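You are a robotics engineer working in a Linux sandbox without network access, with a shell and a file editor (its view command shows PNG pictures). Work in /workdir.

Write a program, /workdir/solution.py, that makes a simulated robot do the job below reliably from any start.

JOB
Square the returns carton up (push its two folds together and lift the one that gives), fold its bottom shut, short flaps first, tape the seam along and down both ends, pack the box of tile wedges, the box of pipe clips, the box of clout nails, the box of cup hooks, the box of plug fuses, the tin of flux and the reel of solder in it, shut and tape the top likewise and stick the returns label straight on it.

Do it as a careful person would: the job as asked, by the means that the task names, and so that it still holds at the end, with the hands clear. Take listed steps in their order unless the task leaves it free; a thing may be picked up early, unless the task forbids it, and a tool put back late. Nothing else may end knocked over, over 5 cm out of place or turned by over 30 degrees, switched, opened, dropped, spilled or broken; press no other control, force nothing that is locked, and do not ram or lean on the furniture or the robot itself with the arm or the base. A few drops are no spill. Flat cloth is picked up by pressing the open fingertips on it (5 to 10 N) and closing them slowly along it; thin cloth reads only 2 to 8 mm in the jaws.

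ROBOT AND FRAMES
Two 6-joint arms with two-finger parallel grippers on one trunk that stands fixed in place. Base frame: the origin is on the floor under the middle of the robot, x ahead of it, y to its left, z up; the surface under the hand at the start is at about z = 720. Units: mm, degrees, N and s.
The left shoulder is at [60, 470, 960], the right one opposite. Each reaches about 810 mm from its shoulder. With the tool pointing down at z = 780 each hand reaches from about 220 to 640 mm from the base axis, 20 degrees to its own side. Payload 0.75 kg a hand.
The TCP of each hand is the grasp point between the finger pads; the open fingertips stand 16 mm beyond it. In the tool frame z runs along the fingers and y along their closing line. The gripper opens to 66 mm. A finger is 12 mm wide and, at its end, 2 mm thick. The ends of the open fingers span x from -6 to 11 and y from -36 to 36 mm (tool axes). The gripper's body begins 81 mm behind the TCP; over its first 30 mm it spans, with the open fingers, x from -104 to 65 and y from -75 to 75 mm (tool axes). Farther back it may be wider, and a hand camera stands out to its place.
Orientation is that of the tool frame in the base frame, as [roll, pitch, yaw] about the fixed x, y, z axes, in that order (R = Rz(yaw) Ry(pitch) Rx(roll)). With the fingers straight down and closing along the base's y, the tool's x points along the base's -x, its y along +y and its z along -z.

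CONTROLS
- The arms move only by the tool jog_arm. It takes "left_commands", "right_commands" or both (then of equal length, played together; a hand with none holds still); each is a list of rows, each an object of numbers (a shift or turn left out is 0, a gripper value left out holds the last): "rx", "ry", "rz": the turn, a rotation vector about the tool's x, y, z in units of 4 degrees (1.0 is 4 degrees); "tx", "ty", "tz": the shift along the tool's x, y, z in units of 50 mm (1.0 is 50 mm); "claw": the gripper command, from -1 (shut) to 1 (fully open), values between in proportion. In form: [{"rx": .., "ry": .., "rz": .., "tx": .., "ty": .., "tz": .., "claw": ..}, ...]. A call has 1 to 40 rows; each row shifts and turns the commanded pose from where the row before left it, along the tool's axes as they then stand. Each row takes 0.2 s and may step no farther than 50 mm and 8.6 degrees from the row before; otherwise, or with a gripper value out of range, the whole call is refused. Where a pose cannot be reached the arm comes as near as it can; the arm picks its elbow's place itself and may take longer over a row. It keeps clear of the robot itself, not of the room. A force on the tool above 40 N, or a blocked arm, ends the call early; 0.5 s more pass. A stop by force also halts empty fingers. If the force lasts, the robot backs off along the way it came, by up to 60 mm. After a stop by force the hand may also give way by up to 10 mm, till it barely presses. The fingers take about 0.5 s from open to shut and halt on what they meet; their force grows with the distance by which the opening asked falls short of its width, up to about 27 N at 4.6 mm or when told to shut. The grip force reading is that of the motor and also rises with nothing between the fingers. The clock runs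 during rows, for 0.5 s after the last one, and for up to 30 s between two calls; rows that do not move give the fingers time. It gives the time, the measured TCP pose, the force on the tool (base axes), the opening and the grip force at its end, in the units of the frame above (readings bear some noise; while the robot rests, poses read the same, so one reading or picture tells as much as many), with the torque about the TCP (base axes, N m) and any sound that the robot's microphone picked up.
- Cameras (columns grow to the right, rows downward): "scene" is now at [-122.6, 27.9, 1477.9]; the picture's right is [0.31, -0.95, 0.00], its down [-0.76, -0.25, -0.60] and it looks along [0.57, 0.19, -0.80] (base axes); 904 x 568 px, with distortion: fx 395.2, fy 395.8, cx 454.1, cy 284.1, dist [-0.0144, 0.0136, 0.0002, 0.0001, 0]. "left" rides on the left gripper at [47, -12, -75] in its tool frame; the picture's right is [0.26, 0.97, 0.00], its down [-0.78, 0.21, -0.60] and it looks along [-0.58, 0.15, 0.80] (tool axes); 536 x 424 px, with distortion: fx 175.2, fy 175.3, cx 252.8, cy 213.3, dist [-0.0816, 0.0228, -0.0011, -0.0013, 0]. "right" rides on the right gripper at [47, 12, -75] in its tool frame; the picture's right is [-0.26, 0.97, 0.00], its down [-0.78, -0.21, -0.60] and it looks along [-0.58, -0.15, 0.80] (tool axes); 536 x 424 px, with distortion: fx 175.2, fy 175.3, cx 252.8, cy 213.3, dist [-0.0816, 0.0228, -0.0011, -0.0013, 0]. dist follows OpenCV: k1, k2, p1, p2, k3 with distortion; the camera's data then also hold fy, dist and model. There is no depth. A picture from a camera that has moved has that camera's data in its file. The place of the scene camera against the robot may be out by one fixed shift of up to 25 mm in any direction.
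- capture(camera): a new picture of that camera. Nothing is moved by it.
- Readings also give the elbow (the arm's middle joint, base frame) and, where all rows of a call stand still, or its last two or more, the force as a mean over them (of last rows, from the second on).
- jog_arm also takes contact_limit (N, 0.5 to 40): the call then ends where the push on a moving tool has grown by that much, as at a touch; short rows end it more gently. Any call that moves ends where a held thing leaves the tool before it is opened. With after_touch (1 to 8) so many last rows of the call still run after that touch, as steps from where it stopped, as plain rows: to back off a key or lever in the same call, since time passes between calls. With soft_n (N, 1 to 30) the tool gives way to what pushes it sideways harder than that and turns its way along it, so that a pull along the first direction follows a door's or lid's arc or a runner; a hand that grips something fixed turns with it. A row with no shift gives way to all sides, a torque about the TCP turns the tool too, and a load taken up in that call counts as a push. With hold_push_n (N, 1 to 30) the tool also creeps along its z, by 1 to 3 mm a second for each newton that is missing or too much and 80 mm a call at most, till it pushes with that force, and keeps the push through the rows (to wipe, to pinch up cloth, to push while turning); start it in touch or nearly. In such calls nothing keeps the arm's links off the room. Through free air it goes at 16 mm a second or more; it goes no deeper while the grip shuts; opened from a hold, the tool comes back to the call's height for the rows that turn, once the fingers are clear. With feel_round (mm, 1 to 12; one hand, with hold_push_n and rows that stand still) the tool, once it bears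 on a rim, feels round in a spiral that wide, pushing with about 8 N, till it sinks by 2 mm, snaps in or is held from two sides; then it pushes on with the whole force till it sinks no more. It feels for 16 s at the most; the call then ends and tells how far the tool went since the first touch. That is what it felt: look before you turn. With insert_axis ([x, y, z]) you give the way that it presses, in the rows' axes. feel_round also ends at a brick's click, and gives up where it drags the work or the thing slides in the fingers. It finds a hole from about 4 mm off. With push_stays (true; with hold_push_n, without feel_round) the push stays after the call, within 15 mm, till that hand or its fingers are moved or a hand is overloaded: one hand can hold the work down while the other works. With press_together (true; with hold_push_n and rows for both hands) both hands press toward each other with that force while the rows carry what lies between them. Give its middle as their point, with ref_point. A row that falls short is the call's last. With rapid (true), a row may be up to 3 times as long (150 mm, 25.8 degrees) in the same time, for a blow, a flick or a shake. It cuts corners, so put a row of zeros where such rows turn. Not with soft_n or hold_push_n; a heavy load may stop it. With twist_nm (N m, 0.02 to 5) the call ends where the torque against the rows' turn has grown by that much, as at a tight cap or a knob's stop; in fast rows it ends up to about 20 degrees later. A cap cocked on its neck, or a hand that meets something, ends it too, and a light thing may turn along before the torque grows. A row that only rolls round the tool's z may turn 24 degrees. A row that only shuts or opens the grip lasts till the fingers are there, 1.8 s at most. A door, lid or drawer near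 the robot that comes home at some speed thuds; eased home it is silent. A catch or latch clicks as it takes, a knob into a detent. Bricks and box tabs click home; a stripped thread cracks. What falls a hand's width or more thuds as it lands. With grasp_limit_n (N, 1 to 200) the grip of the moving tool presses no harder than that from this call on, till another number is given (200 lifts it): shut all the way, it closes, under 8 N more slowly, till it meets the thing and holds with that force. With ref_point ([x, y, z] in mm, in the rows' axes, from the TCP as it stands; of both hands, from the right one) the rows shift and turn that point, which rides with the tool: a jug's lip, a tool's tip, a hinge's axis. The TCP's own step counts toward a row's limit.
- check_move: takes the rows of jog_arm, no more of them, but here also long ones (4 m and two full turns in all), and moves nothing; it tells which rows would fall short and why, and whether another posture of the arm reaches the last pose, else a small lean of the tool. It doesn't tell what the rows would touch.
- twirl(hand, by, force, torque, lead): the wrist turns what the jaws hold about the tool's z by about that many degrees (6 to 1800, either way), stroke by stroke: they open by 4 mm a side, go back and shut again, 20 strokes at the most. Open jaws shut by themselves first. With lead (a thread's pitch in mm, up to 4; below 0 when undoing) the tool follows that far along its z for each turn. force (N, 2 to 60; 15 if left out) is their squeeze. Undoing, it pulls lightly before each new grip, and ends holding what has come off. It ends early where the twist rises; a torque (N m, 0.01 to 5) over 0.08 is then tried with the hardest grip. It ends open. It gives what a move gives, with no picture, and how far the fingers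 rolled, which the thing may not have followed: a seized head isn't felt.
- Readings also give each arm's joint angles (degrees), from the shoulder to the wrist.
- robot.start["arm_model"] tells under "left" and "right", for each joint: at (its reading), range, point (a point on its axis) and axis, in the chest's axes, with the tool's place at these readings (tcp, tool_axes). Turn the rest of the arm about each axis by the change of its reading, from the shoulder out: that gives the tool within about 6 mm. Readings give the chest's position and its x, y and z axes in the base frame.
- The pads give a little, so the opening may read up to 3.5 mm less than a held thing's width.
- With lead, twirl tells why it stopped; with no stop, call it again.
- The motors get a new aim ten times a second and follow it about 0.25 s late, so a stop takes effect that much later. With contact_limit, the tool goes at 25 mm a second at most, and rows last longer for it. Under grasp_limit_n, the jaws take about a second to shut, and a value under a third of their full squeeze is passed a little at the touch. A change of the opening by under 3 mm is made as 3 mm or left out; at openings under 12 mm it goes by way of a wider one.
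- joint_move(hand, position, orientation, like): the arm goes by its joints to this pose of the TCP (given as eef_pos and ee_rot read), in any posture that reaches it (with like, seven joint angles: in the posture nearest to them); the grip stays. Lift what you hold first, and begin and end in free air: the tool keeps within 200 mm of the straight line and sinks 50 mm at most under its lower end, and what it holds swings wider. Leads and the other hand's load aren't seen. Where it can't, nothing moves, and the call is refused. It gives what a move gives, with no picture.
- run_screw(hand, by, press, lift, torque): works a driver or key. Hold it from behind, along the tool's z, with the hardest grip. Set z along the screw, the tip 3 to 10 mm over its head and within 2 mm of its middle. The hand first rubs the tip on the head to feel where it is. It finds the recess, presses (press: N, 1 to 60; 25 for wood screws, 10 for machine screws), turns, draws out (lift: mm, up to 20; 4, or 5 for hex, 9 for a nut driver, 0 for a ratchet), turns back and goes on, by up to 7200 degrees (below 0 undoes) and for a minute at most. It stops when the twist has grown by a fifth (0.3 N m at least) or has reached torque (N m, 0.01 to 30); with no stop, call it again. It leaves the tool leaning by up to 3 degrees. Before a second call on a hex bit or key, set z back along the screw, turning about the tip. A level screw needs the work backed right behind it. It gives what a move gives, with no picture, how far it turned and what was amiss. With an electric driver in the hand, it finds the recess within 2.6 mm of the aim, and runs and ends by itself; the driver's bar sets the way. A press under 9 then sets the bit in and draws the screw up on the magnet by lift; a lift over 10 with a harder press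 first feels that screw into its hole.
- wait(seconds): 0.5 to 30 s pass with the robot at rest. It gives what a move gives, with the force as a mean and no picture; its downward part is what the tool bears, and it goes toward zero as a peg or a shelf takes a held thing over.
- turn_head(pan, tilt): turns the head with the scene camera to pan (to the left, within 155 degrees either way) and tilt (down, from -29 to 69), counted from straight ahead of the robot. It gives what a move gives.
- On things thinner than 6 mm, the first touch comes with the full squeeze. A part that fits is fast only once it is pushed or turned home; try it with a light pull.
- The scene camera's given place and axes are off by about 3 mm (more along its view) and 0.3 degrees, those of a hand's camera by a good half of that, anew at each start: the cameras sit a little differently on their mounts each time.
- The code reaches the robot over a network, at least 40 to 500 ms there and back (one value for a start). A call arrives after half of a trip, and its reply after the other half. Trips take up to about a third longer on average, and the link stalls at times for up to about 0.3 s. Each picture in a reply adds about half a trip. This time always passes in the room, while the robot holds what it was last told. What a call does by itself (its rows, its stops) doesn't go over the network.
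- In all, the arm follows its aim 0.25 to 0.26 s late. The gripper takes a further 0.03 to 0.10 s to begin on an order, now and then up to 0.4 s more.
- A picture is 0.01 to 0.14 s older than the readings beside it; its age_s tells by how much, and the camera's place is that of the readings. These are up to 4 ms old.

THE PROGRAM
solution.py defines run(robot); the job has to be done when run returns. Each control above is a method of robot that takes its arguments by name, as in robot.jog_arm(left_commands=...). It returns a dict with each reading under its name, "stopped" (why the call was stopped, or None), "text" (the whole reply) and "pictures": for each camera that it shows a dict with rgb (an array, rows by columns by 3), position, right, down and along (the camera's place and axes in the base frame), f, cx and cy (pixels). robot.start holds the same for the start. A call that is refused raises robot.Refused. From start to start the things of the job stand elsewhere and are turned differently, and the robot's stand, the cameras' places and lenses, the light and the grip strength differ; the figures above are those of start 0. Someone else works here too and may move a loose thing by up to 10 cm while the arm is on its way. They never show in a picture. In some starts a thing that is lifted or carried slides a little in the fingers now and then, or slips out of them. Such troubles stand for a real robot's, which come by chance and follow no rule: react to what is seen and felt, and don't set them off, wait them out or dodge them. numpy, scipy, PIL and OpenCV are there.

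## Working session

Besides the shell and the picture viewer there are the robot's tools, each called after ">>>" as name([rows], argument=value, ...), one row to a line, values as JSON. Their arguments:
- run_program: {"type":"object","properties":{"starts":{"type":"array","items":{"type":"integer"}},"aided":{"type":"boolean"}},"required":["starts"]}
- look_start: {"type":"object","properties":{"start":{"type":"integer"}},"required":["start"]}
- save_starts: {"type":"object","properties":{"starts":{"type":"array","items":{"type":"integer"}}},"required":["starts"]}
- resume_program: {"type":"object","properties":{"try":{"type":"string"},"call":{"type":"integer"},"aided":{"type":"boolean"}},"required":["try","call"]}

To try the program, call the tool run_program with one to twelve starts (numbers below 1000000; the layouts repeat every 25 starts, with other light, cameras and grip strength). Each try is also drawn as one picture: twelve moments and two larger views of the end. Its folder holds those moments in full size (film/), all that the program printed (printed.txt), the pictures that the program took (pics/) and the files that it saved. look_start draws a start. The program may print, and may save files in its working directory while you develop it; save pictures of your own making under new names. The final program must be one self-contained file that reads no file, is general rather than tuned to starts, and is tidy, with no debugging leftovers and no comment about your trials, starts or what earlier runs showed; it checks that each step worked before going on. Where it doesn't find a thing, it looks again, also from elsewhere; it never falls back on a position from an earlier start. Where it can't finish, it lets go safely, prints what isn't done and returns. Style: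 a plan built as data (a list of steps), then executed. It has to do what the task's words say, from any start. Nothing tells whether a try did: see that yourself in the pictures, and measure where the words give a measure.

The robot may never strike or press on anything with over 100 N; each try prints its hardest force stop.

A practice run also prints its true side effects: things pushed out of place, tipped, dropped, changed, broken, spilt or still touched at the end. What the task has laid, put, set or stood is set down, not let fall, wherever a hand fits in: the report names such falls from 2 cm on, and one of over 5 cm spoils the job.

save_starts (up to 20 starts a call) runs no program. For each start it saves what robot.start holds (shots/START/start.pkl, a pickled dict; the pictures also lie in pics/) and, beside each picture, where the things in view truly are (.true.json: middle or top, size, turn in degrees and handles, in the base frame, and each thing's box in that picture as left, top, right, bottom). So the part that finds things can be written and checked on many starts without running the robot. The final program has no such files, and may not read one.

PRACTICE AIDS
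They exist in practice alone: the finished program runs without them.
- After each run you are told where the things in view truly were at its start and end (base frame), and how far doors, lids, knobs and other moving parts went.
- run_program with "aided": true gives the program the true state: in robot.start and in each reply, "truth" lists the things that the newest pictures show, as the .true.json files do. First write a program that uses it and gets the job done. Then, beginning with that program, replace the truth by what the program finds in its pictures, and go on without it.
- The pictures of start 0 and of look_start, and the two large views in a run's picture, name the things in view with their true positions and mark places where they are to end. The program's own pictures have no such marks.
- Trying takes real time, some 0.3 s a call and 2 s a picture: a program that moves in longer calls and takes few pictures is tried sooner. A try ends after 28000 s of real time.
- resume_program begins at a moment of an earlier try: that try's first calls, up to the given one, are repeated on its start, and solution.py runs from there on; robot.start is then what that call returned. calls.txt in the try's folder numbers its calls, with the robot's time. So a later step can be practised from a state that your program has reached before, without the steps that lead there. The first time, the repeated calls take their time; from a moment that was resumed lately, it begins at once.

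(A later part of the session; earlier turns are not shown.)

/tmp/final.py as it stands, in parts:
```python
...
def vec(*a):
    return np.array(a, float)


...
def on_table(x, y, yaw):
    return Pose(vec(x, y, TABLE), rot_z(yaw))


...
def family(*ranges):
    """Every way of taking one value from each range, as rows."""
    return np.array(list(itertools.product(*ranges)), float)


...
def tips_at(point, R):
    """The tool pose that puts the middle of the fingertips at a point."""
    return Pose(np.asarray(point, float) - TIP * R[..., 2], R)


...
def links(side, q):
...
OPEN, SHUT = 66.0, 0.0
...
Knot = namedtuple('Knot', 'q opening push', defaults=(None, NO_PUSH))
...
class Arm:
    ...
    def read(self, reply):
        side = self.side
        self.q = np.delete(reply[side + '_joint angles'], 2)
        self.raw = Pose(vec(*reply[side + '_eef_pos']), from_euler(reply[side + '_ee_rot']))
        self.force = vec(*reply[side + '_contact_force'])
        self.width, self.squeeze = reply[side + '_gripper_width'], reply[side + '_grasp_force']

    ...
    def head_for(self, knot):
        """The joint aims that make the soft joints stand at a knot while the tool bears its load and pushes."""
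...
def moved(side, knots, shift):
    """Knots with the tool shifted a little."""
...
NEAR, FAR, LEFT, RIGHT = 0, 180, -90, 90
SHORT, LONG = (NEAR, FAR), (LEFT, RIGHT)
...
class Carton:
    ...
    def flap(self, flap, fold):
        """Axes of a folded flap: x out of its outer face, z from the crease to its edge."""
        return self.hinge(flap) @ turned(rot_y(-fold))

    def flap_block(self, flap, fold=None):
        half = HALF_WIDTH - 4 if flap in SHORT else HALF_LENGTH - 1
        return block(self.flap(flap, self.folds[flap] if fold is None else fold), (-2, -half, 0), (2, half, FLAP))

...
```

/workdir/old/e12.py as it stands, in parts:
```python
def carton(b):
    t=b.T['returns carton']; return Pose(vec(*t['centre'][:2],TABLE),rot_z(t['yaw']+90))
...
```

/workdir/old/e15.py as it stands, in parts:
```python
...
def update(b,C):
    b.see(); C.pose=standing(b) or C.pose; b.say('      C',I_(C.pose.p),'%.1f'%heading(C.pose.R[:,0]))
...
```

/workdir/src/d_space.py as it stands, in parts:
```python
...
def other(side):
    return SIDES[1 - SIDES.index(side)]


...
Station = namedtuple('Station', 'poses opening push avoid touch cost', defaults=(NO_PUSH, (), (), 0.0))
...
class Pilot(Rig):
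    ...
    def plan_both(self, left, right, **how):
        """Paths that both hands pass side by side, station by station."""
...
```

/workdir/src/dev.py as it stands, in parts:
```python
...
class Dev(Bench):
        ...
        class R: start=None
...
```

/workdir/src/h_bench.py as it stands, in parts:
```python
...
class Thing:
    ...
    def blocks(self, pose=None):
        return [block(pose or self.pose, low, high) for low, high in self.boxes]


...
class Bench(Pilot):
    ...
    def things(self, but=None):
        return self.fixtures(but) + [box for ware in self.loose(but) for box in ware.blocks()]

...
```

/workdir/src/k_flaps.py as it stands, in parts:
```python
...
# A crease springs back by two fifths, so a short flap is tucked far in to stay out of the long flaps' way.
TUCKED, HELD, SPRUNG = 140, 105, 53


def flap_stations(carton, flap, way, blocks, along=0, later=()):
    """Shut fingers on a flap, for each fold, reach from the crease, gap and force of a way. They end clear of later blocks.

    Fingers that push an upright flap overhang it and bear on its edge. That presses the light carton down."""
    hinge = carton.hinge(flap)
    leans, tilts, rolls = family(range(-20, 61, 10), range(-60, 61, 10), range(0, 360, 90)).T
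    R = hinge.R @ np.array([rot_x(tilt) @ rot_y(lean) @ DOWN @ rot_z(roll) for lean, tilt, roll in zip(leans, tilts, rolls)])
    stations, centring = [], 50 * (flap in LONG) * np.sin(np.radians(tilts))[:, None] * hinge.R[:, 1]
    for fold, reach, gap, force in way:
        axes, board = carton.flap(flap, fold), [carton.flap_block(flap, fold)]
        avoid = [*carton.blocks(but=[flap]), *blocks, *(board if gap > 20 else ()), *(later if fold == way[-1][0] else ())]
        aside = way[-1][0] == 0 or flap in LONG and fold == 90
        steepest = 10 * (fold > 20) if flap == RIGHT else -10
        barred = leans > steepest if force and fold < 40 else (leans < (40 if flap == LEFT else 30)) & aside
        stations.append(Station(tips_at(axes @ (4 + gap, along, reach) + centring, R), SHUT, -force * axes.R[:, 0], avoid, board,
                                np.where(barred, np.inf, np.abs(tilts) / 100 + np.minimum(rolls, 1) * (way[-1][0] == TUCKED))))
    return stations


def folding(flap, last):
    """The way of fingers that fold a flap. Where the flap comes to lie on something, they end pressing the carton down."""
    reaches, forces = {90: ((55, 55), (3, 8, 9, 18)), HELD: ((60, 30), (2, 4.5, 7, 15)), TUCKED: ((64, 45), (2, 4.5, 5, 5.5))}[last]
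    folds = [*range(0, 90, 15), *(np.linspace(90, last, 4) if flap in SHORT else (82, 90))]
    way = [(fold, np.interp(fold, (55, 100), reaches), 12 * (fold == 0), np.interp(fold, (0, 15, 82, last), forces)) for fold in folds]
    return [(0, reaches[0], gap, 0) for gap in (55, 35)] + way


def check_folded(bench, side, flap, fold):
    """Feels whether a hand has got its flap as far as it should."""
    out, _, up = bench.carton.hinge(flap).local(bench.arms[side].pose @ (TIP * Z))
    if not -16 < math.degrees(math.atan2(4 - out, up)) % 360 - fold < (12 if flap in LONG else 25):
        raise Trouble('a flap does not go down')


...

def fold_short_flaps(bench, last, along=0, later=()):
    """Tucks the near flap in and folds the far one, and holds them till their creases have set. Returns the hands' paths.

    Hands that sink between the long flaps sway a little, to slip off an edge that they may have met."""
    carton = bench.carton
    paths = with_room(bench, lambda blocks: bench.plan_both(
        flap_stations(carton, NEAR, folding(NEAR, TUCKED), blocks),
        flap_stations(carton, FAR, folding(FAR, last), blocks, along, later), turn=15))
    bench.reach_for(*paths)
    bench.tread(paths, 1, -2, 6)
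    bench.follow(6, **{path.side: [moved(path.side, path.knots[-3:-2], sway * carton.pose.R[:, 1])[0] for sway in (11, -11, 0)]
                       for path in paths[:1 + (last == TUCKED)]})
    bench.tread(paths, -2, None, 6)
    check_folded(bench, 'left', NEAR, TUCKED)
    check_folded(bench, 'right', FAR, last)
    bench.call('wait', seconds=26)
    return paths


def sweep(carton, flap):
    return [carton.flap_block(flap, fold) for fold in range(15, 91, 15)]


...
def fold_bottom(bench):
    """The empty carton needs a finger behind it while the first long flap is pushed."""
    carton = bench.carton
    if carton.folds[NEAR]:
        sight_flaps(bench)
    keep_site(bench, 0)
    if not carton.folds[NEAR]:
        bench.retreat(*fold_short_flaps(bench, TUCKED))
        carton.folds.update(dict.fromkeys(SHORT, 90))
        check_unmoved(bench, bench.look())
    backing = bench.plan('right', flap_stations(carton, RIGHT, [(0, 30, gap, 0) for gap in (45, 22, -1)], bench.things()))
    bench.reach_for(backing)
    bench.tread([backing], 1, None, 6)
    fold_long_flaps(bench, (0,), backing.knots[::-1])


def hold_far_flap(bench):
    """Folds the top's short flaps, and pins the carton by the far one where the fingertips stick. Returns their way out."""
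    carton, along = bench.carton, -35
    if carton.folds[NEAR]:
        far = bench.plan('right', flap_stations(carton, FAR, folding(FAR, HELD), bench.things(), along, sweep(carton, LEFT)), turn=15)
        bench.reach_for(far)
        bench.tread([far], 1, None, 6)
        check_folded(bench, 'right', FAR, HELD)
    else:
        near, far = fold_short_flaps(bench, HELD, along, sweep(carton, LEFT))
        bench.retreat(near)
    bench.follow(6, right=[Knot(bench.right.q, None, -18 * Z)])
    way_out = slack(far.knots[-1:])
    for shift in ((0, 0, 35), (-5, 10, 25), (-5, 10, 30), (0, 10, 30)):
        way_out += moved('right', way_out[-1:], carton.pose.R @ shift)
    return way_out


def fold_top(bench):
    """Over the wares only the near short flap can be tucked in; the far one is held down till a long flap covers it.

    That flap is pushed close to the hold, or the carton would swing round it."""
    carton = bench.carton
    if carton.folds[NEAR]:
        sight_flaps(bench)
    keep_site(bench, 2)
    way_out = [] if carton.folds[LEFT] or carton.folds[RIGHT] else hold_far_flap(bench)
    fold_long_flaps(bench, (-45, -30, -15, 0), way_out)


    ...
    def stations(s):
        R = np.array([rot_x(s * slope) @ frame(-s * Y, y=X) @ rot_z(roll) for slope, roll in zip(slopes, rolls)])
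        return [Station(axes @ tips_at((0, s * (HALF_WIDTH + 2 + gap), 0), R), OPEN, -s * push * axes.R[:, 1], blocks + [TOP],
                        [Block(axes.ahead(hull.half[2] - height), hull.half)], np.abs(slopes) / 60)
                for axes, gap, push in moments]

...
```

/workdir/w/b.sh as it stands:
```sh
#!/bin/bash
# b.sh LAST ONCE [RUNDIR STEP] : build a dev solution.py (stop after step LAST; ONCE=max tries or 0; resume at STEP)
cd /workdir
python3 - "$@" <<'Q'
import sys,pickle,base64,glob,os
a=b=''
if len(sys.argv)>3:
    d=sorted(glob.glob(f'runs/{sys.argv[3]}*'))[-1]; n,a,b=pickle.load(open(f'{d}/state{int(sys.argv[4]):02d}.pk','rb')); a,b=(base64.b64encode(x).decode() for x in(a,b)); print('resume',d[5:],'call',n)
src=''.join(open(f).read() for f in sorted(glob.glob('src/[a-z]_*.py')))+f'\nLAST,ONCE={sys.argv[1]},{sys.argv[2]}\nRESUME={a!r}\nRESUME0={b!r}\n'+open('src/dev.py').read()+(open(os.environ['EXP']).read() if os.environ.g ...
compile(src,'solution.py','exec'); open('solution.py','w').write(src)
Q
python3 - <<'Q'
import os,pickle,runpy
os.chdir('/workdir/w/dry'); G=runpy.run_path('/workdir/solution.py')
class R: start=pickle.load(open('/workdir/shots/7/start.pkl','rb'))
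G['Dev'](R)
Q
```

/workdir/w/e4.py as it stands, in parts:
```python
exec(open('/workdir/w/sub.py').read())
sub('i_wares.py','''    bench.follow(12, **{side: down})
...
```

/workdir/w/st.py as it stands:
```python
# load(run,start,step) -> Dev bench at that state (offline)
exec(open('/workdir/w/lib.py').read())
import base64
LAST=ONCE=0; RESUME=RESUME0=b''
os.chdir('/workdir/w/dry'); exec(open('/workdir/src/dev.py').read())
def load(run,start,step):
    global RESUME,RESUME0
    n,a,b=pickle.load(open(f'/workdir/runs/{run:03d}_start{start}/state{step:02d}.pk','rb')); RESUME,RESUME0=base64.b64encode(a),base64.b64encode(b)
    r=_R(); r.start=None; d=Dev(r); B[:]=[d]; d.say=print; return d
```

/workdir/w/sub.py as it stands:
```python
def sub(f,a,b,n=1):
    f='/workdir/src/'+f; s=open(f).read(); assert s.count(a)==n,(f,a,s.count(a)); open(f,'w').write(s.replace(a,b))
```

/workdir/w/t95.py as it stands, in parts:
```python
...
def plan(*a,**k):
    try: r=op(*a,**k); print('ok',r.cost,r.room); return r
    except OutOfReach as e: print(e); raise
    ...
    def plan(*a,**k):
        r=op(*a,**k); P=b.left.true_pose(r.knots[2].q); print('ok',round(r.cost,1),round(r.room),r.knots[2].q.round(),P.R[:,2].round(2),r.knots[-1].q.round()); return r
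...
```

```bash
cd /workdir; cat src/h_bench.py src/z_plan.py; grep -n "folds" src/l_tape.py src/m_label.py src/f_looks.py src/j_tube.py
```

```text
# ---------------------------------------------------------------- the things on the table

class Thing:
    """A thing on the table: its looks, the boxes that it fills, the hand on its side and where to search for it."""

    def __init__(self, name, parts, boxes, side, area, yaws):
        self.name, self.parts, self.boxes, self.side, self.area, self.yaws = name, parts, boxes, side, area, yaws
        self.middle = np.concatenate([part.points for part in parts]).mean(0)
        self.pose = self.near = None

    def lose(self):
        """Forgets the pose, but not the whereabouts."""
        if self.pose:
            self.pose, self.near = None, self.pose.p

    def blocks(self, pose=None):
        return [block(pose or self.pose, low, high) for low, high in self.boxes]


class Ware(Thing):
    """One of the things to pack. Its pose lies under its middle, with x along its length.

    Its reach is how far from the shoulder an arm can still lift it."""

    def __init__(self, name, size, looks, paint, reach=750):
        self.size, self.round, self.reach = vec(*size), looks is not box_parts, reach
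        self.slot, self.shifted = None, False
        half = self.size / 2 * (0.9 if self.round else 1)
        super().__init__(name, looks(size, paint), [((-half[0], -half[1], 0), (half[0], half[1], size[2]))], 'left',
                         ((170, -340), (780, 520)), range(0, 180, 15))
        self.grip, self.opening = max(size[2] - 20, 9), min(size[1] + 16, OPEN)


WARES = [('box of tile wedges', (75, 50, 36), box_parts, 'yellow'), ('box of pipe clips', (75, 48, 34), box_parts, 'blue'),
         ('box of clout nails', (70, 45, 32), box_parts, 'orange', 635), ('box of cup hooks', (70, 45, 28), box_parts, 'green'),
         ('box of plug fuses', (60, 40, 22), box_parts, 'purple'), ('tin of flux', (52, 52, 34), tin_parts, 'red'),
         ('reel of solder', (52, 52, 28), reel_parts, 'sooty')]
REST = vec(0, -20, 112, 0, 88, 0)
HAND_CAMERA = vec(47, 0, -75)
ALL_OVER = ((250, 300), (250, 120), (520, 300), (540, 60), (540, -160), (280, -300))
LEAFLET_LEAN = 30
TRUNK = block(WORLD, (-300, -560, 830), (150, 560, 960))


class Bench(Pilot):
    """The robot and what it has seen on its table."""

    def __init__(self, robot):
        super().__init__(robot)
        self.wares = [Ware(*row) for row in WARES]
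        self.gun = Thing('tape gun', GUN_PARTS, [((-60, -12, 0), (80, 12, 45)), ((76, -30, 0), (188, 80, 56)),
                                                 ((180, -48, 0), (249, 10, 56))],
                         'right', ((140, -700), (640, -160)), range(-48, 49, 6))
        self.label = Thing('returns label', LABEL_PARTS, [((-26, -60, 0), (84, 60, 76)), ((-57, -40, 60), (-26, 40, 76))],
                           'right', ((400, -620), (820, -60)), range(-54, 55, 6))
        self.carton = self.reserved = self.gun_home = self.label_grip = None
        self.low, self.high = vec(175, -900), vec(700, 900)
        self.unexplored = [block(WORLD, (175, -900, TABLE), (900, 900, 815)), block(WORLD, (690, -600, TABLE), (900, 600, 1020))]
        self.leaflet, self.chance = [], np.random.default_rng(0)

    def loose(self, but=None):
        """The wares that lie on the table."""
        return [ware for ware in self.wares if ware.pose and ware.slot is None and ware is not but]

    def fixtures(self, but=None):
        known = [thing for thing in (self.gun, self.label) if thing.pose and thing is not but]
        return self.unexplored + self.leaflet + [box for thing in known for box in thing.blocks()]

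    def things(self, but=None):
        return self.fixtures(but) + [box for ware in self.loose(but) for box in ware.blocks()]

    def obstacles(self, but=None):
        return self.things(but) + ([self.carton.hull()] if self.carton else [])

    def reach_for(self, *paths):
        for path in paths:
            self.approach(path, self.obstacles())

    def rest(self, *sides):
        for side in sides or SIDES:
            arm = self.arms[side]
            self.travel(side, REST, self.obstacles())
            if not arm.load.weight and (not arm.exact or norm(arm.pose.p - arm.goal.p) > 12):
                self.pin(side)

    def capture(self, camera):
        return View(self, camera, self.call('capture', camera=camera)['pictures'][camera])

    def look(self):
        """A picture of the table with the arms out of the way."""
        self.rest()
        return self.capture('scene')

    def peek(self, side, point, toward=None, along=np.zeros(3)):
        """A picture of a point from a hand camera near it: if need be from a given side, and rather along an axis."""
        poses, costs = [], []
        for bearing, slope in family(range(0, 360, 30), (35, 55, 80)):
            back = rot_z(bearing) @ rot_y(-slope) @ X
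            hidden = screens(self.carton.hull(), point + 230 * back, point + 25 * back)
            if back @ toward > 0.45 if toward is not None else not hidden:
                turns = [frame(-back, x=X + 0.01) @ rot_z(roll) @ rot_y(45) for roll in range(0, 360, 30)]
                poses += [Pose(point + 230 * back - R @ HAND_CAMERA, R) for R in turns]
                costs += [-10 * min(abs(back @ along), 0.55)] * len(turns)
        if not poses:
            raise OutOfReach(f'the carton hides {point.round()}')
        station = Station(stack(poses), OPEN, NO_PUSH, self.obstacles() + [TOP, TRUNK], (), np.array(costs))
        self.reach_for(self.plan(side, [station], want=30))
        return self.capture(side)

    def look_at(self, *spots, axes=None):
        """Pictures of spots on the table, each from the nearer hand that can get there.

        They are taken roughly along the x of some axes, or else from a new side each time."""
        views = []
        for x, y, *_ in spots:
            along = rot_z(self.chance.uniform(0, 360)) @ X if axes is None else axes @ rot_z(self.chance.uniform(-25, 25)) @ X
            for side in SIDES if y > 0 else SIDES[::-1]:
                with suppress(OutOfReach):
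                    views.append(self.peek(side, vec(x, y, TABLE + 20), along=along))
                    self.rest(side)
                    break
        return views

    def sight(self, thing, views, pose=None, slack=6, size=110):
        """How a thing suits the best of some pictures, near a pose or else near where it was last seen."""
        pose = pose or thing.pose
        neighbours = [ware.blocks()[0] for ware in self.loose(thing) if norm(ware.pose.p - pose.p) < 130]
        views = [view.behind(self.carton.hull(), *neighbours) for view in views]
        return fit(lambda: thing.parts, best_views(views, pose @ thing.middle, 4), pose, slack=slack, size=size, leash=30)

    def leads(self, thing, views, near):
        """How a thing suits some pictures at the spots where it may lie, the best first; only near a place, if one is given.

        The first picture is the scene camera's. It is also searched alone, since less is hidden in it."""
        area = thing.area if near is None else (near[:2] - 135, near[:2] + 135)
        views, taken, fits = [view.behind(self.carton.hull()) for view in views], self.obstacles()[len(self.unexplored):], []
        for some in [views[:1], views][:len(views)]:
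            poses = [pose for pose in search(thing.parts, some, *area, thing.yaws, 20)
                     if gap_to_blocks(Balls((pose @ thing.middle)[None], np.zeros(1)), taken) > 12]
            fits += [self.sight(thing, views, pose, slack=12, size=70) for pose in poses[:8]
                     if all(norm(pose.p - f.pose.p) > 8 for f in fits)]
        return sorted((f for f in fits if f.seen > 0.25 and f.merit > 0.4), key=lambda f: (not sure(f), -f.merit - f.proof))

    def find(self, thing, views):
        """Finds a thing in some pictures, or else in further ones: of its whereabouts and at last of the whole table.

        A lead that leaves a doubt, or that only one picture shows, is looked at from close by."""
        thing.lose()
        views, near = list(views), thing.near
        for spots, around in [((), near), *[((near,), near)] * (near is not None), (ALL_OVER, None)]:
            views += self.look_at(*spots)
            for lead in self.leads(thing, views, around)[:2]:
                close = [] if sure(lead) and len(views) > 1 else self.look_at(lead.pose @ thing.middle, axes=lead.pose.R)
                views += close
                for seen in (self.sight(thing, some, lead.pose) for some in (views, close) if some):
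                    if sure(seen):
                        thing.pose = seen.pose
                        return
        raise Trouble(f'the {thing.name} is nowhere to be seen')

    def review(self, *things):
        """Looks whether the carton and some things, or else all unpacked wares, are still where they were."""
        view = self.look()
        self.follow_carton(view)
        things = things or [ware for ware in self.wares if ware.slot is None]
        for thing in things:
            seen = thing.pose and self.sight(thing, [view])
            if seen and seen.seen > 0.6 and seen.quality < POOR:
                thing.lose()
            elif seen and seen.seen > 0.6 and norm(seen.pose.p - thing.pose.p) > 6:
                thing.pose = seen.pose
        for thing in things:
            if not thing.pose:
                self.find(thing, [view])
        return view

    def confirm(self, thing, view):
        """The pose at which a picture from close by shows a thing. It has to be about the known one."""
        seen = self.sight(thing, [view], size=150)
        if seen.quality < POOR or norm(seen.pose.p - thing.pose.p) > 25:
            thing.lose()
            raise Trouble(f'the {thing.name} is not where it was')
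        return seen.pose

    def sight_carton(self, view, pose=None, shape=()):
        """How the carton suits a picture. Where a shape tells the long flaps' folds, they are fitted too."""
        carton = self.carton
        if isinstance(carton, Tube):
            return fit(tube_parts, [view], pose or carton.pose, (carton.angle,), size=260)
        return fit(lambda *folds: carton_parts(carton.top, {**carton.folds, **dict(zip(LONG, folds))}), [view],
                   pose or carton.pose, shape, size=260)

    def follow_carton(self, view):
        """Updates the carton from a picture. It may have been shifted, and its long flaps may stand a little askew."""
        carton = self.carton
        seen = self.sight_carton(view)
        if seen.quality < 0.72 or norm(seen.pose.p - carton.pose.p) > 20:
            tries = [self.sight_carton(view, carton.pose @ slid(*shift, 0)) for shift in family((-60, 60), (-60, 60))]
            seen = max([seen, *tries], key=lambda f: f.weight)
        if seen.quality < 0.72 and isinstance(carton, Carton):
            folds = [carton.folds[flap] for flap in LONG]
            bent = self.sight_carton(view, seen.pose, folds)
            seen = bent if np.abs(np.subtract(bent.shape, folds)).max() < 30 else seen
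        if seen.quality < 0.6:
            raise Trouble('the carton does not look as it should')
        carton.pose = seen.pose
        if isinstance(carton, Tube):
            carton.angle = max(abs(seen.shape[0]), 2)


# ---------------------------------------------------------------- getting ready

SURVEY = np.array([[25, -10, 145, 70, 45, 15], [-5, -15, 150, 100, 30, -110], [55, 25, 120, 75, -65, -45],
                   [30, -10, 130, 160, 35, 40], [35, 40, 55, 165, -85, 150], [20, 0, 100, 50, 55, 140],
                   [70, 10, 125, -80, 80, 120], [65, 10, 130, -80, 40, 0], [70, 20, 115, -60, 95, -40],
                   [40, 15, 60, -5, 95, 10], [10, 45, 70, 85, 90, -30], [5, -5, 110, -50, 35, -60]], float)


def survey(bench):
    """Calibrates arms and cameras on pictures from many postures, and finds every thing in them."""
    bench.call('turn_head', pan=-5, tilt=52)
    views = [bench.look()]
    for side in SIDES:
        for q in SURVEY:
            bench.travel(side, q, bench.obstacles())
            views.append(bench.capture(side))
        bench.rest(side)
    matches = find_matches(views)
    if calibrate(bench, views, matches) < 500:
        raise Trouble('the pictures have too little in common')
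    for camera in ('scene', *SIDES):
        bench.whites[camera] = table_colour([view for view in views if view.camera == camera])
    views[0] = bench.look()
    bench.carton = Tube(search(tube_parts(2), views[:1], (220, -240), (560, 160), range(-40, 41, 5), 1)[0], 2)
    bench.follow_carton(views[0])
    for thing in (bench.label, bench.gun, *bench.wares):
        bench.find(thing, views)
        if thing is bench.label:
            note_leaflet(bench, triangulated(views, matches))
    level(bench, views)
    take_stock(bench)


def note_leaflet(bench, spots):
    """The leaflet leans at the back, left of the label. Spots on its face tell where."""
    x, _, z = spots[np.all(np.abs(spots - (800, 100, 880)) < (240, 200, 100), axis=1)].T
    if len(x) < 30:
        raise Trouble('the back of the table does not show')
    foot = np.median(x - (z - TABLE) * math.tan(math.radians(LEAFLET_LEAN)))
    face = Pose(vec(foot - 10, 0, TABLE), rot_y(LEAFLET_LEAN))
    bench.leaflet, bench.high = [block(face, (0, bench.label.pose.p[1] + 90, 0), (200, 600, 330))], vec(foot - 15, 900)


def take_stock(bench):
    """Notes the gun's place, and how far the things show the table to reach."""
    bench.unexplored, bench.gun_home = [], bench.gun.pose
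    spread = np.concatenate([corners(box) for box in bench.obstacles()[len(bench.leaflet):]])[:, :2]
    bench.low, bench.high[1] = spread.min(0), spread[:, 1].max()


def level(bench, views):
    """Corrects the heights of arms and cameras, so that the wares are seen to stand on the table."""
    close = [view for view in views if view.camera == 'left']
    lift = np.median([fit(lambda up, parts=ware.parts: [part._replace(points=part.points + up * Z) for part in parts],
                          best_views(close, ware.pose @ ware.middle, 7), ware.pose, (0,), slack=6, size=110).shape[0]
                      for ware in bench.wares])
    for shift in (bench.left.base, bench.right.base, bench.head_shift):
        shift[2] -= np.clip(lift, -8, 8)
    for view in views:
        view.place()
    for thing in (bench.label, bench.gun, *bench.wares):
        thing.pose = bench.sight(thing, [view for view in views if view.camera != other(thing.side)], slack=4).pose


def check_survey(bench):
    bench.review(bench.label, bench.gun, *bench.wares)


def work_sites(bench):
    """Where the carton stands to have its bottom shut, to be packed and to have its top shut."""
    x = bench.low[0] + 125
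    packing = on_table(max(x, 345), np.interp(x, (345, 420), (-25, 20)), np.interp(x, (345, 420), (160, 150)))
    return on_table(max(x, 389), -62, 163), packing, on_table(max(x, 412), -55, 152)


# ---------------------------------------------------------------- the plan

Step = namedtuple('Step', 'words act check tries', defaults=(5,))
PLAN = [
    Step('find the things', survey, check_survey, 3),
    Step('clear the working room', clear_table, check_cleared, 10),
    Step('lay the flat carton where it can open', lay_out, check_laid_out),
    Step('square the carton up', square, check_square),
    Step('stand it bottom up', stand, partial(check_site, number=0)),
    Step('fold the bottom shut', fold_bottom, check_flaps),
    Step('tape the bottom', tape, check_tape, 9),
    Step('turn the carton over', turn_over, partial(check_site, number=1)),
    *(Step(f'pack the {row[0]}', partial(pack, number=i), partial(check_packed, number=i), 8) for i, row in enumerate(WARES)),
    Step('slide the carton clear of the robot', partial(keep_site, number=2), partial(check_site, number=2)),
    Step('fold the top shut', fold_top, check_flaps),
    Step('tape the top', tape, check_tape, 9),
    Step('stick the label on', stick_label, check_label),
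    Step('press the label down', press_label, check_label_straight, 2),
    Step('leave the tape gun in its place', settle_gun, check_gun),
]


def back_out(bench, side):
    """Takes a hand out of touch: straight up if it has or had the gun, else back the way it came."""
    arm = bench.arms[side]
    with_gun = arm.load is GUN_LOAD
    if arm.held and arm.width < arm.held.width - 8:
        arm.held.thing.near = arm.pose.p
        arm.load, arm.held = NO_LOAD, None
    if not arm.held and arm.load is not LABEL_LOAD and arm.opening == SHUT and arm.width > 1.5:
        bench.grip(**{side: min(arm.width + 16, OPEN)})
    apart = np.array([np.abs(q - arm.aim).sum() for q in arm.trail or [arm.aim]])
    trail = arm.trail[:1 + np.argmax(apart < apart.min() + 3)]
    if with_gun:
        bench.move(10, right=arm.goal.shifted(max(0, 1000 - arm.goal.p[2], 40) * Z))
    elif len(trail) > 1:
        bench.follow(14, **{side: [Knot(q) for q in trail[::-1]]})


def recover(bench):
    """Gets both hands free and empty after something has gone wrong."""
    for side in sorted(SIDES[::-1], key=lambda side: bench.arms[side].held is not None) * 3:
        with suppress(Trouble, bench.robot.Refused):
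            back_out(bench, side)
            if bench.arms[side].held:
                put_back(bench, side)
            bench.rest(side)


def carry_out(bench, step):
    """Does a step and checks it, again if need be. Tells whether it worked."""
    for _ in range(step.tries):
        try:
            step.act(bench)
            step.check(bench)
            return True
        except (Trouble, bench.robot.Refused) as trouble:
            print(f'{step.words}: {trouble}')
            recover(bench)
    return False


def lower(bench, side):
    """Sets what a hand holds down on the nearest free spot of the table."""
    arm = bench.arms[side]
    thing, tool, home, width, _ = arm.held
    for shift in sorted(family(range(-150, 151, 30), range(-150, 151, 30), (0,)), key=norm)[1:]:
        footprint = joined(*(ground(box, 5) for box in thing.blocks(home.shifted(shift))))
        inside = np.all((footprint.centres[:, :2] > bench.low) & (footprint.centres[:, :2] < bench.high))
        if inside and gap_to_blocks(footprint, bench.obstacles()) > 0:
            arm.held = Held(thing, tool.shifted(shift), home.shifted(shift), width)
            with suppress(OutOfReach):
                return put_back(bench, side)


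def give_up(bench):
    """Lets go of whatever a hand still has, low over where it came from, and takes the hands clear."""
    recover(bench)
    with suppress(Trouble, bench.robot.Refused):
        if bench.right.load is LABEL_LOAD:
            return_label(bench)
        for side, arm in bench.arms.items():
            if arm.held:
                lower(bench, side)
    recover(bench)


def run(robot):
    bench = Bench(robot)
    for number, step in enumerate(PLAN):
        if not carry_out(bench, step):
            give_up(bench)
            print('Not done:', '; '.join(later.words for later in PLAN[number:]))
            return
    print('The job is done.')
src/l_tape.py:179:    folds = dict(carton.folds)
src/l_tape.py:182:    carton.folds.update(dict.fromkeys(LONG, 90))
src/l_tape.py:188:        carton.folds = folds
src/l_tape.py:210:    carton.folds.update(dict.fromkeys(LONG, 90))
src/l_tape.py:213:        carton.folds.update(dict.fromkeys(LONG, SPRUNG))
src/f_looks.py:78:def carton_parts(top, folds):
src/f_looks.py:82:    for flap, fold in folds.items():
src/j_tube.py:44:    """Both hands push the folds together and the right one lifts its fold. It then goes on alone, well past square.
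src/j_tube.py:100:        raise Trouble('the folds have not given')
```

```bash
cd /workdir; cp -r src old/src_run115; python3 - <<'EOF'
exec(open('/workdir/w/sub.py').read())
f='k_flaps.py'
sub(f,"TUCKED, HELD, SPRUNG = 140, 105, 53\n","TUCKED, DEEP, HELD, SPRUNG = 140, 152, 105, 53\n")
sub(f,'''    for fold, reach, gap, force in way:
        axes, board = carton.flap(flap, fold), [carton.flap_block(flap, fold)]
        avoid = [*carton.blocks(but=[flap]), *blocks, *(board if gap > 20 else ()), *(later if fold == way[-1][0] else ())]
        aside = way[-1][0] == 0 or flap in LONG and fold == 90
        steepest = 10 * (fold > 20) if flap == RIGHT else -10
        barred = leans > steepest if force and fold < 40 else (leans < (40 if flap == LEFT else 30)) & aside
        stations.append(Station(tips_at(axes @ (4 + gap, along, reach) + centring, R), SHUT, -force * axes.R[:, 0], avoid, board,
                                np.where(barred, np.inf, np.abs(tilts) / 100 + np.minimum(rolls, 1) * (way[-1][0] == TUCKED))))
''','''    last = way[-1][0]
    upright = leans < {0: 30, 90: 40 if flap == LEFT else 30, HELD: 10}.get(last, -90)
    for fold, reach, gap, force in way:
        axes, board = carton.flap(flap, fold), [carton.flap_block(flap, fold)]
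        avoid = [*carton.blocks(but=[flap]), *blocks, *(board if gap > 20 else ()), *(later if fold == last else ())]
        steepest = 10 * (fold > 20) if flap == RIGHT else -10
        barred = leans > steepest if force and fold < 40 else upright & (fold == last)
        stations.append(Station(tips_at(axes @ (4 + gap, along, reach) + centring, R), SHUT, -force * axes.R[:, 0], avoid, board,
                                np.where(barred, np.inf, np.abs(tilts) / 100 + np.minimum(rolls, 1) * (last > HELD))))
''')
sub(f,'''    Fingers that push an upright flap overhang it and bear on its edge. That presses the light carton down."""''',
'''    Fingers that push an upright flap overhang it and bear on its edge. That presses the light carton down.
    A hand that stays to hold the carton leans aside, to leave room for the other."""''')
sub(f,'''    reaches, forces = {90: ((55, 55), (3, 8, 9, 18)), HELD: ((60, 30), (2, 4.5, 7, 15)), TUCKED: ((64, 45), (2, 4.5, 5, 5.5))}[last]
''','''    reaches, forces = {90: ((55, 55), (3, 8, 9, 18)), HELD: ((60, 30), (2, 4.5, 7, 15))}.get(last, ((64, 45), (2, 4.5, 5, 5.5)))
''')
sub(f,'''def fold_short_flaps(bench, last, along=0, later=()):
    """Tucks the near flap in and folds the far one, and holds them till their creases have set. Returns the hands' paths.
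''','''def fold_short_flaps(bench, near, far, along=0, later=()):
    """Folds the near and the far flap by some angles, and holds them till their creases have set. Returns the hands' paths.
''')
sub(f,"folding(NEAR, TUCKED), blocks),","folding(NEAR, near), blocks),")
sub(f,"folding(FAR, last), blocks, along","folding(FAR, far), blocks, along")
sub(f,"paths[:1 + (last == TUCKED)]","paths[:1 + (far > HELD)]")
sub(f,'''    check_folded(bench, 'left', NEAR, TUCKED)
    check_folded(bench, 'right', FAR, last)''','''    check_folded(bench, 'left', NEAR, near)
    check_folded(bench, 'right', FAR, far)''')
sub(f,"fold_short_flaps(bench, TUCKED))","fold_short_flaps(bench, TUCKED, TUCKED))")
sub(f,"fold_short_flaps(bench, HELD, along,","fold_short_flaps(bench, DEEP, HELD, along,")
sub(f,"(-45, -30, -15, 0)","(-30, -15, 0, 15)")
EOF
cat > w/t122.py <<'EOF'
exec(open('/workdir/w/st.py').read())
import sys
fam=family(range(-20, 61, 10), range(-60, 61, 10), range(0, 360, 90))
for run,start,step in [(115,264,16),(113,224,16)]:
  for dx,dy,dyaw,bend in [(0,0,0,0),(9,-7,0,0),(20,-12,2,0),(15,15,5,0),(-15,15,-5,0),(0,0,8,0),(15,-15,-8,0),(0,0,0,8),(0,0,0,14),(0,0,0,20),(0,0,0,30)]:
    b=load(run,start,step); c=b.carton
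    c.pose=on_table(412+dx,-55+dy,152+dyaw)
    if bend: c.folds.update({NEAR:90,FAR:90,LEFT:bend})
    S=flap_stations(c,FAR,folding(FAR,HELD),b.things(),-35,sweep(c,LEFT))
    try: near,far=b.plan_both(flap_stations(c,NEAR,folding(NEAR,DEEP),b.things()),S,turn=15)
    except OutOfReach as e: print(dx,dy,dyaw,bend,'far',e); continue
    out=[]
    for err in [(-13,7,-12)]:
        a=b.right; k=moved('right',far.knots[-1:],vec(*err))[0]
        a.aim=a.q=k.q; a.opening=0; a.order=a.head_for(Knot(k.q,None,-18*Z)); a.sent=links('right',a.order).tool
        c.folds.update(dict.fromkeys(SHORT,90)); res=[]
        for along in (-30,-15,0,15):
            try: p=b.plan('left',flap_stations(c,LEFT,folding(LEFT,90),b.things(),along,sweep(c,RIGHT)),turn=15); res.append('%.0f'%(p.room))
            except OutOfReach as e: res.append('r' if 'reach' in str(e) else 'x')
        out.append(' '.join(res))
    print(start,dx,dy,dyaw,bend,'near %.0f'%near.room,[tuple(int(v) for v in fam[i]) for i in near.picks[-3:]],'far %.0f'%far.room,fam[far.picks[-1]],out)
EOF
python3 w/t122.py
```

```text
264 0 0 0 0 near 10 [(0, 0, 0), (0, 0, 0), (-10, 0, 0)] far 10 [10.  0. 90.] ['4 9 15 11']
264 9 -7 0 0 near 10 [(0, 0, 0), (0, 0, 0), (-10, 0, 0)] far 10 [10.  0. 90.] ['3 9 15 11']
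264 20 -12 2 0 near 4 [(10, 0, 0), (10, 0, 0), (0, 0, 0)] far 9 [10.  0. 90.] ['1 9 14 11']
264 15 15 5 0 near 10 [(0, 0, 0), (0, 0, 0), (-10, 0, 0)] far 10 [10.  0. 90.] ['3 9 15 11']
264 -15 15 -5 0 near 10 [(0, 0, 0), (0, 0, 0), (-10, 0, 0)] far 8 [10.  0. 90.] ['5 10 13 11']
264 0 0 8 0 near 10 [(0, 0, 0), (0, 0, 0), (-10, 0, 0)] far 10 [10.  0. 90.] ['3 9 15 11']
264 15 -15 -8 0 near 4 [(10, 0, 0), (10, 0, 0), (0, 0, 0)] far 9 [10.  0. 90.] ['1 6 14 17']
0 0 0 8 far the left hand finds no room at [325. -23. 789.]
0 0 0 14 far the left hand finds no room at [325. -23. 789.]
0 0 0 20 far the left hand finds no room at [325. -23. 789.]
264 0 0 0 30 near 1 [(0, 0, 90), (0, 0, 90), (0, -10, 90)] far 5 [20.  0. 90.] ['5 9 19 11']
224 0 0 0 0 near 10 [(0, 0, 0), (0, 0, 0), (-10, 0, 0)] far 10 [10.  0. 90.] ['r 6 8 11']
224 9 -7 0 0 near 4 [(10, 0, 0), (10, 0, 0), (0, 0, 0)] far 9 [10.  0. 90.] ['r 5 12 11']
224 20 -12 2 0 near 4 [(10, 0, 0), (10, 0, 0), (0, 0, 0)] far 9 [10.  0. 90.] ['r 5 13 11']
224 15 15 5 0 near 10 [(0, 0, 0), (0, 0, 0), (-10, 0, 0)] far 10 [10.  0. 90.] ['r 6 9 11']
224 -15 15 -5 0 near 10 [(0, 0, 0), (0, 0, 0), (-10, 0, 0)] far 4 [40.  0.  0.] ['5 9 19 11']
224 0 0 8 0 near 10 [(0, 0, 0), (0, 0, 0), (-10, 0, 0)] far 10 [10.  0. 90.] ['1 8 11 11']
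224 15 -15 -8 0 near 4 [(10, 0, 0), (10, 0, 0), (0, 0, 0)] far 9 [10.  0. 90.] ['x 3 9 17']
0 0 0 8 far the left hand finds no room at [325. -23. 789.]
0 0 0 14 far the left hand finds no room at [325. -23. 789.]
0 0 0 20 far the left hand finds no room at [325. -23. 789.]
224 0 0 0 30 near 1 [(0, 0, 90), (0, 0, 90), (0, -10, 90)] far 5 [20.  0. 90.] ['5 9 19 11']
```

```bash
cd /workdir; timeout 500 python3 w/off.py "range(0,25,5)" 2>&1 | tail -n 8; w/b.sh 20 0
```

```text
0 T4l3.4 K(30,0,-11) FAIL[5 fold the bottom shut: the left hand cannot get at its long flap] | 162s 16pics cpu11
5 T1l3.1 T4l2.2 !3:2.7 FAIL[5 fold the bottom shut: the left hand cannot get at its long flap] | 166s 19pics cpu12
15 T1l2.2 T4l2.7 !3:2.9 FAIL[5 fold the bottom shut: the left hand cannot get at its long flap] | 164s 19pics cpu10
10 T1l2.0 T6r2.2 FAIL[5 fold the bottom shut: the left hand cannot get at its long flap] | 163s 19pics cpu14
20 K(15,0,0) FAIL[5 fold the bottom shut: the left hand cannot get at its long flap] | 141s 13pics cpu7
```

```bash
cd /workdir; cat w/off.py | head -n 80; diff old/src_run115/k_flaps.py src/k_flaps.py
```

```text
# offline run of the whole plan on a kinematic robot with perfect (noisy) sight: off.py STARTS [noise] [last step]
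import sys,time,traceback,builtins
exec(open('/workdir/w/lay.py').read().split("if __name__")[0])
S7=pickle.load(open('/workdir/shots/7/start.pkl','rb'))
LAY=pickle.load(open('/workdir/w/layouts.pk','rb'))
class Fake:
    class Refused(Exception): pass
    start=S7
class Off(Bench):
    def call(s,control,**k): s.calls+=1; s.heard+='rip snap'; return {'stopped':None}
    def play(s,knots,tries=3):
        s.calls+=1; s.rows+=len(next(iter(knots.values()))); s.heard+='rip'
        for side,run in knots.items():
            a=s.arms[side]; a.trail+=[k.q for k in run]; a.q=a.aim=a.order=run[-1].q; a.push=run[-1].push
            for k in run:
                if k.opening is not None: a.opening=k.opening
    def pin(s,side): s.arms[side].exact=True
    def grip(s,**k):
        for side,o in k.items():
            a=s.arms[side]; a.opening=a.width=o; tip=a.goal@(TIP*Z)
            if o==0:
                for w in s.loose():
                    if norm(w.pose.p-tip)<30: a.width=w.size[1]-2
                if s.gun.pose and norm(s.gun.pose@(60,0,7)-tip)<10: a.width=22
    def capture(s,c): s.pics+=1
    def review(s,*t):
        for w in s.wares:
            if not w.pose and not w.slot: w.pose=s.was.shifted(2*(w.near-s.was.p))
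        s.look(); s.follow_carton(None)
    def follow_carton(s,v):
        c=s.carton
        if getattr(c,'seen',None) is not c.pose:
            if hasattr(c,'seen') or not isinstance(c,Tube): c.pose=c.pose@slid(*(s.rng.uniform(-1,1,3)*s.noise*(1,1,.35)))
            c.seen=c.pose
    def sight_carton(s,v,pose=None,shape=()): return Fit(s.carton.pose,(53,53),1,1,1,1,1)
    def confirm(s,t,v): return t.pose
    def find(s,t,v): pass
    def sight(s,t,*a,**k): return Fit(t.pose,(),-1,1,1,1,1)
    def find_again(s,t,v): pass
    def plan(s,side,st,**k):
        p=Bench.plan(s,side,st,**k); s.last=p; return p
    def reach_for(s,*ps):
        s.worst=max(s.worst,*(p.cost for p in ps)); Bench.reach_for(s,*ps)
def survey_(b):
    L=LAY[b.start]; b.carton=Tube(on_table(*L['carton']),2); b.gun.pose=on_table(*L['gun']); b.label.pose=on_table(*L['label'])
    for w in b.wares: w.pose=on_table(*L[w.name])
    note_leaflet(b,np.tile([max(620,max(w.pose.p[0] for w in b.wares)+55,corners(b.carton.hull())[:,0].max()+40)+92.4,100,880],(40,1))); take_stock(b)
def tape_cover(*a): return 1
def gun_offset(*a): return 0
def sight_tube(b):
    b.look(); b.follow_carton(None)
    if b.carton.angle>8: b.peek('left', b.carton.pose @ (0, 150, 60), b.carton.pose.R[:, 1])
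def feel_table(b,p): pass
def stuck_label(b): b.look(); return Fit(b.carton.pose@Pose(vec(0,40,105),np.eye(3)),(),1,1,1,1,1)
_convey,_drag=convey,drag
def convey(b,w,g,r):
    b.ev+=f"{'p' if isinstance(r,Slot) else 'T'}{b.wares.index(w)}{g.side[0]}{g.cost:.1f} "; _convey(b,w,g,r)
def drag(b,w,room):
    b.was=p=w.pose; r=_drag(b,w,room)
    if w.pose is not p: b.ev+=f'D{b.wares.index(w)} '
    return r
_draw,_flf=draw,fold_long_flap
def draw(b,g):
    try: _draw(b,g); b.ev+='draw%s%.1f '%(b.last.side[0],b.last.cost)
    except OutOfReach: b.ev+='NODRAW '; raise
def fold_long_flap(b,side,flap,places,later=()):
    p=_flf(b,side,flap,places,later)
    if len(places)>2: b.ev+='L%d '%b.carton.pose.local(b.left.goal@(TIP*Z))[0]
    return p
_cf=check_folded
def check_folded(b,side,flap,fold):
    _cf(b,side,flap,fold)
    if fold==HELD: b.right.q=moved('right',[Knot(b.right.q)],b.carton.pose.R@(15,0,-11))[0].q
def one(start,noise=0,last=99,verbose=False):
    b=Off(Fake); b.start=start; b.calls=b.rows=b.pics=0; b.noise=noise; b.rng=np.random.default_rng(start+100*int(noise)); b.ev=''; t=time.process_time(); b.hist=[]
    for i,st in enumerate(PLAN[:last+1]):
        b.worst=0; p0=b.carton and b.carton.pose
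        try:
            (survey_ if i==0 else st.act)(b)
            if i: st.check(b)
6c6
< TUCKED, HELD, SPRUNG = 140, 105, 53
---
> TUCKED, DEEP, HELD, SPRUNG = 140, 152, 105, 53
12c12,13
<     Fingers that push an upright flap overhang it and bear on its edge. That presses the light carton down."""
---
>     Fingers that push an upright flap overhang it and bear on its edge. That presses the light carton down.
>     A hand that stays to hold the carton leans aside, to leave room for the other."""
16a18,19
>     last = way[-1][0]
>     upright = leans < {0: 30, 90: 40 if flap == LEFT else 30, HELD: 10}.get(last, -90)
19,20c22
<         avoid = [*carton.blocks(but=[flap]), *blocks, *(board if gap > 20 else ()), *(later if fold == way[-1][0] else ())]
<         aside = way[-1][0] == 0 or flap in LONG and fold == 90
---
>         avoid = [*carton.blocks(but=[flap]), *blocks, *(board if gap > 20 else ()), *(later if fold == last else ())]
22c24
<         barred = leans > steepest if force and fold < 40 else (leans < (40 if flap == LEFT else 30)) & aside
---
>         barred = leans > steepest if force and fold < 40 else upright & (fold == last)
24c26
<                                 np.where(barred, np.inf, np.abs(tilts) / 100 + np.minimum(rolls, 1) * (way[-1][0] == TUCKED))))
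---
>                                 np.where(barred, np.inf, np.abs(tilts) / 100 + np.minimum(rolls, 1) * (last > HELD))))
30c32
<     reaches, forces = {90: ((55, 55), (3, 8, 9, 18)), HELD: ((60, 30), (2, 4.5, 7, 15)), TUCKED: ((64, 45), (2, 4.5, 5, 5.5))}[last]
---
>     reaches, forces = {90: ((55, 55), (3, 8, 9, 18)), HELD: ((60, 30), (2, 4.5, 7, 15))}.get(last, ((64, 45), (2, 4.5, 5, 5.5)))
51,52c53,54
< def fold_short_flaps(bench, last, along=0, later=()):
<     """Tucks the near flap in and folds the far one, and holds them till their creases have set. Returns the hands' paths.
---
> def fold_short_flaps(bench, near, far, along=0, later=()):
>     """Folds the near and the far flap by some angles, and holds them till their creases have set. Returns the hands' paths.
57,58c59,60
<         flap_stations(carton, NEAR, folding(NEAR, TUCKED), blocks),
<         flap_stations(carton, FAR, folding(FAR, last), blocks, along, later), turn=15))
---
>         flap_stations(carton, NEAR, folding(NEAR, near), blocks),
>         flap_stations(carton, FAR, folding(FAR, far), blocks, along, later), turn=15))
62c64
<                        for path in paths[:1 + (last == TUCKED)]})
---
>                        for path in paths[:1 + (far > HELD)]})
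64,65c66,67
<     check_folded(bench, 'left', NEAR, TUCKED)
<     check_folded(bench, 'right', FAR, last)
---
>     check_folded(bench, 'left', NEAR, near)
>     check_folded(bench, 'right', FAR, far)
122c124
<         bench.retreat(*fold_short_flaps(bench, TUCKED))
---
>         bench.retreat(*fold_short_flaps(bench, TUCKED, TUCKED))
140c142
<         near, far = fold_short_flaps(bench, HELD, along, sweep(carton, LEFT))
---
>         near, far = fold_short_flaps(bench, DEEP, HELD, along, sweep(carton, LEFT))
158c160
<     fold_long_flaps(bench, (-45, -30, -15, 0), way_out)
---
>     fold_long_flaps(bench, (-30, -15, 0, 15), way_out)
```

```bash
cd /workdir; sed -i 's/a.q=a.aim=a.order=run\[-1\].q; a.push=run\[-1\].push/a.q=a.aim=a.order=run[-1].q; a.push=run[-1].push; a.sent=links(side,a.q).tool/' w/off.py; timeout 560 python3 w/off.py "range(0,25,3)" 2>&1 | tail -n 10 | cut -c1-260
```

```text
0 T4l3.4 K(30,0,-11) !6:5.5 p0l3.0 p1l3.4 p2l2.3 p3l2.7 p4l2.4 p5l1.9 p6l2.4 drawr1.1 L-38 !17:5.6  | 879s 79pics cpu39
3 T0l2.2 T1l3.0 T5l3.5 K(15,45,-10) !3:2.6 !6:5.5 p0l2.8 p1l3.6 p2l2.1 p3l3.0 p4l3.0 p5l2.0 p6l2.7 drawr1.1 L-38 !17:5.6  | 909s 84pics cpu50
6 T5l1.6 K(15,0,-6) !6:5.5 p0l4.6 p1l3.7 p2l2.1 p3l2.6 p4l2.8 p5l1.8 p6l2.4 drawr1.1 L-38 !17:5.6  | 848s 78pics cpu42
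9 K(0,0,4) !6:5.5 p0l3.0 p1l4.2 p2l2.7 p3l2.7 p4l2.9 p5l2.7 p6l2.3 drawr1.1 L-38 !17:5.6  | 839s 75pics cpu34
12 T1l2.2 T3l2.0 !6:5.6 p0l2.9 p1l2.6 p2l2.2 p3l2.3 D4 p4l3.1 p5l2.0 p6l2.6 drawl1.3 L-38 !17:5.6  | 861s 82pics cpu32
15 T1l2.2 T4l2.7 !3:2.9 !6:5.6 p0l3.1 p1l3.0 p2l2.1 p3l2.6 p4l2.9 p5l2.7 p6r3.4 drawl1.4 L-38 !17:5.6  | 863s 81pics cpu36
18 T5l3.6 !3:3.2 !6:5.8 p0l2.8 p1l3.7 p2l2.0 p3l2.3 p4l2.9 p5l1.9 p6l2.2 drawl1.3 L-38 !17:5.6  | 829s 78pics cpu31
21 T6l1.7 K(30,45,-9) !6:5.5 p0l2.9 p1l3.8 p2l2.6 p3l2.8 p4l3.4 p5l2.1 p6l2.3 drawr1.1 L-38 !17:5.6  | 850s 78pics cpu36
24 T2l2.1 T0l5.5 D1 T1r6.3 !1:3.0 K(-15,75,12) !6:5.5 p0l5.9 p1r3.1 p2l1.9 p3l3.5 p4l4.2 p5l2.3 p6l2.4 drawr1.1 L-38 !17:5.6  | 937s 85pics cpu52
```

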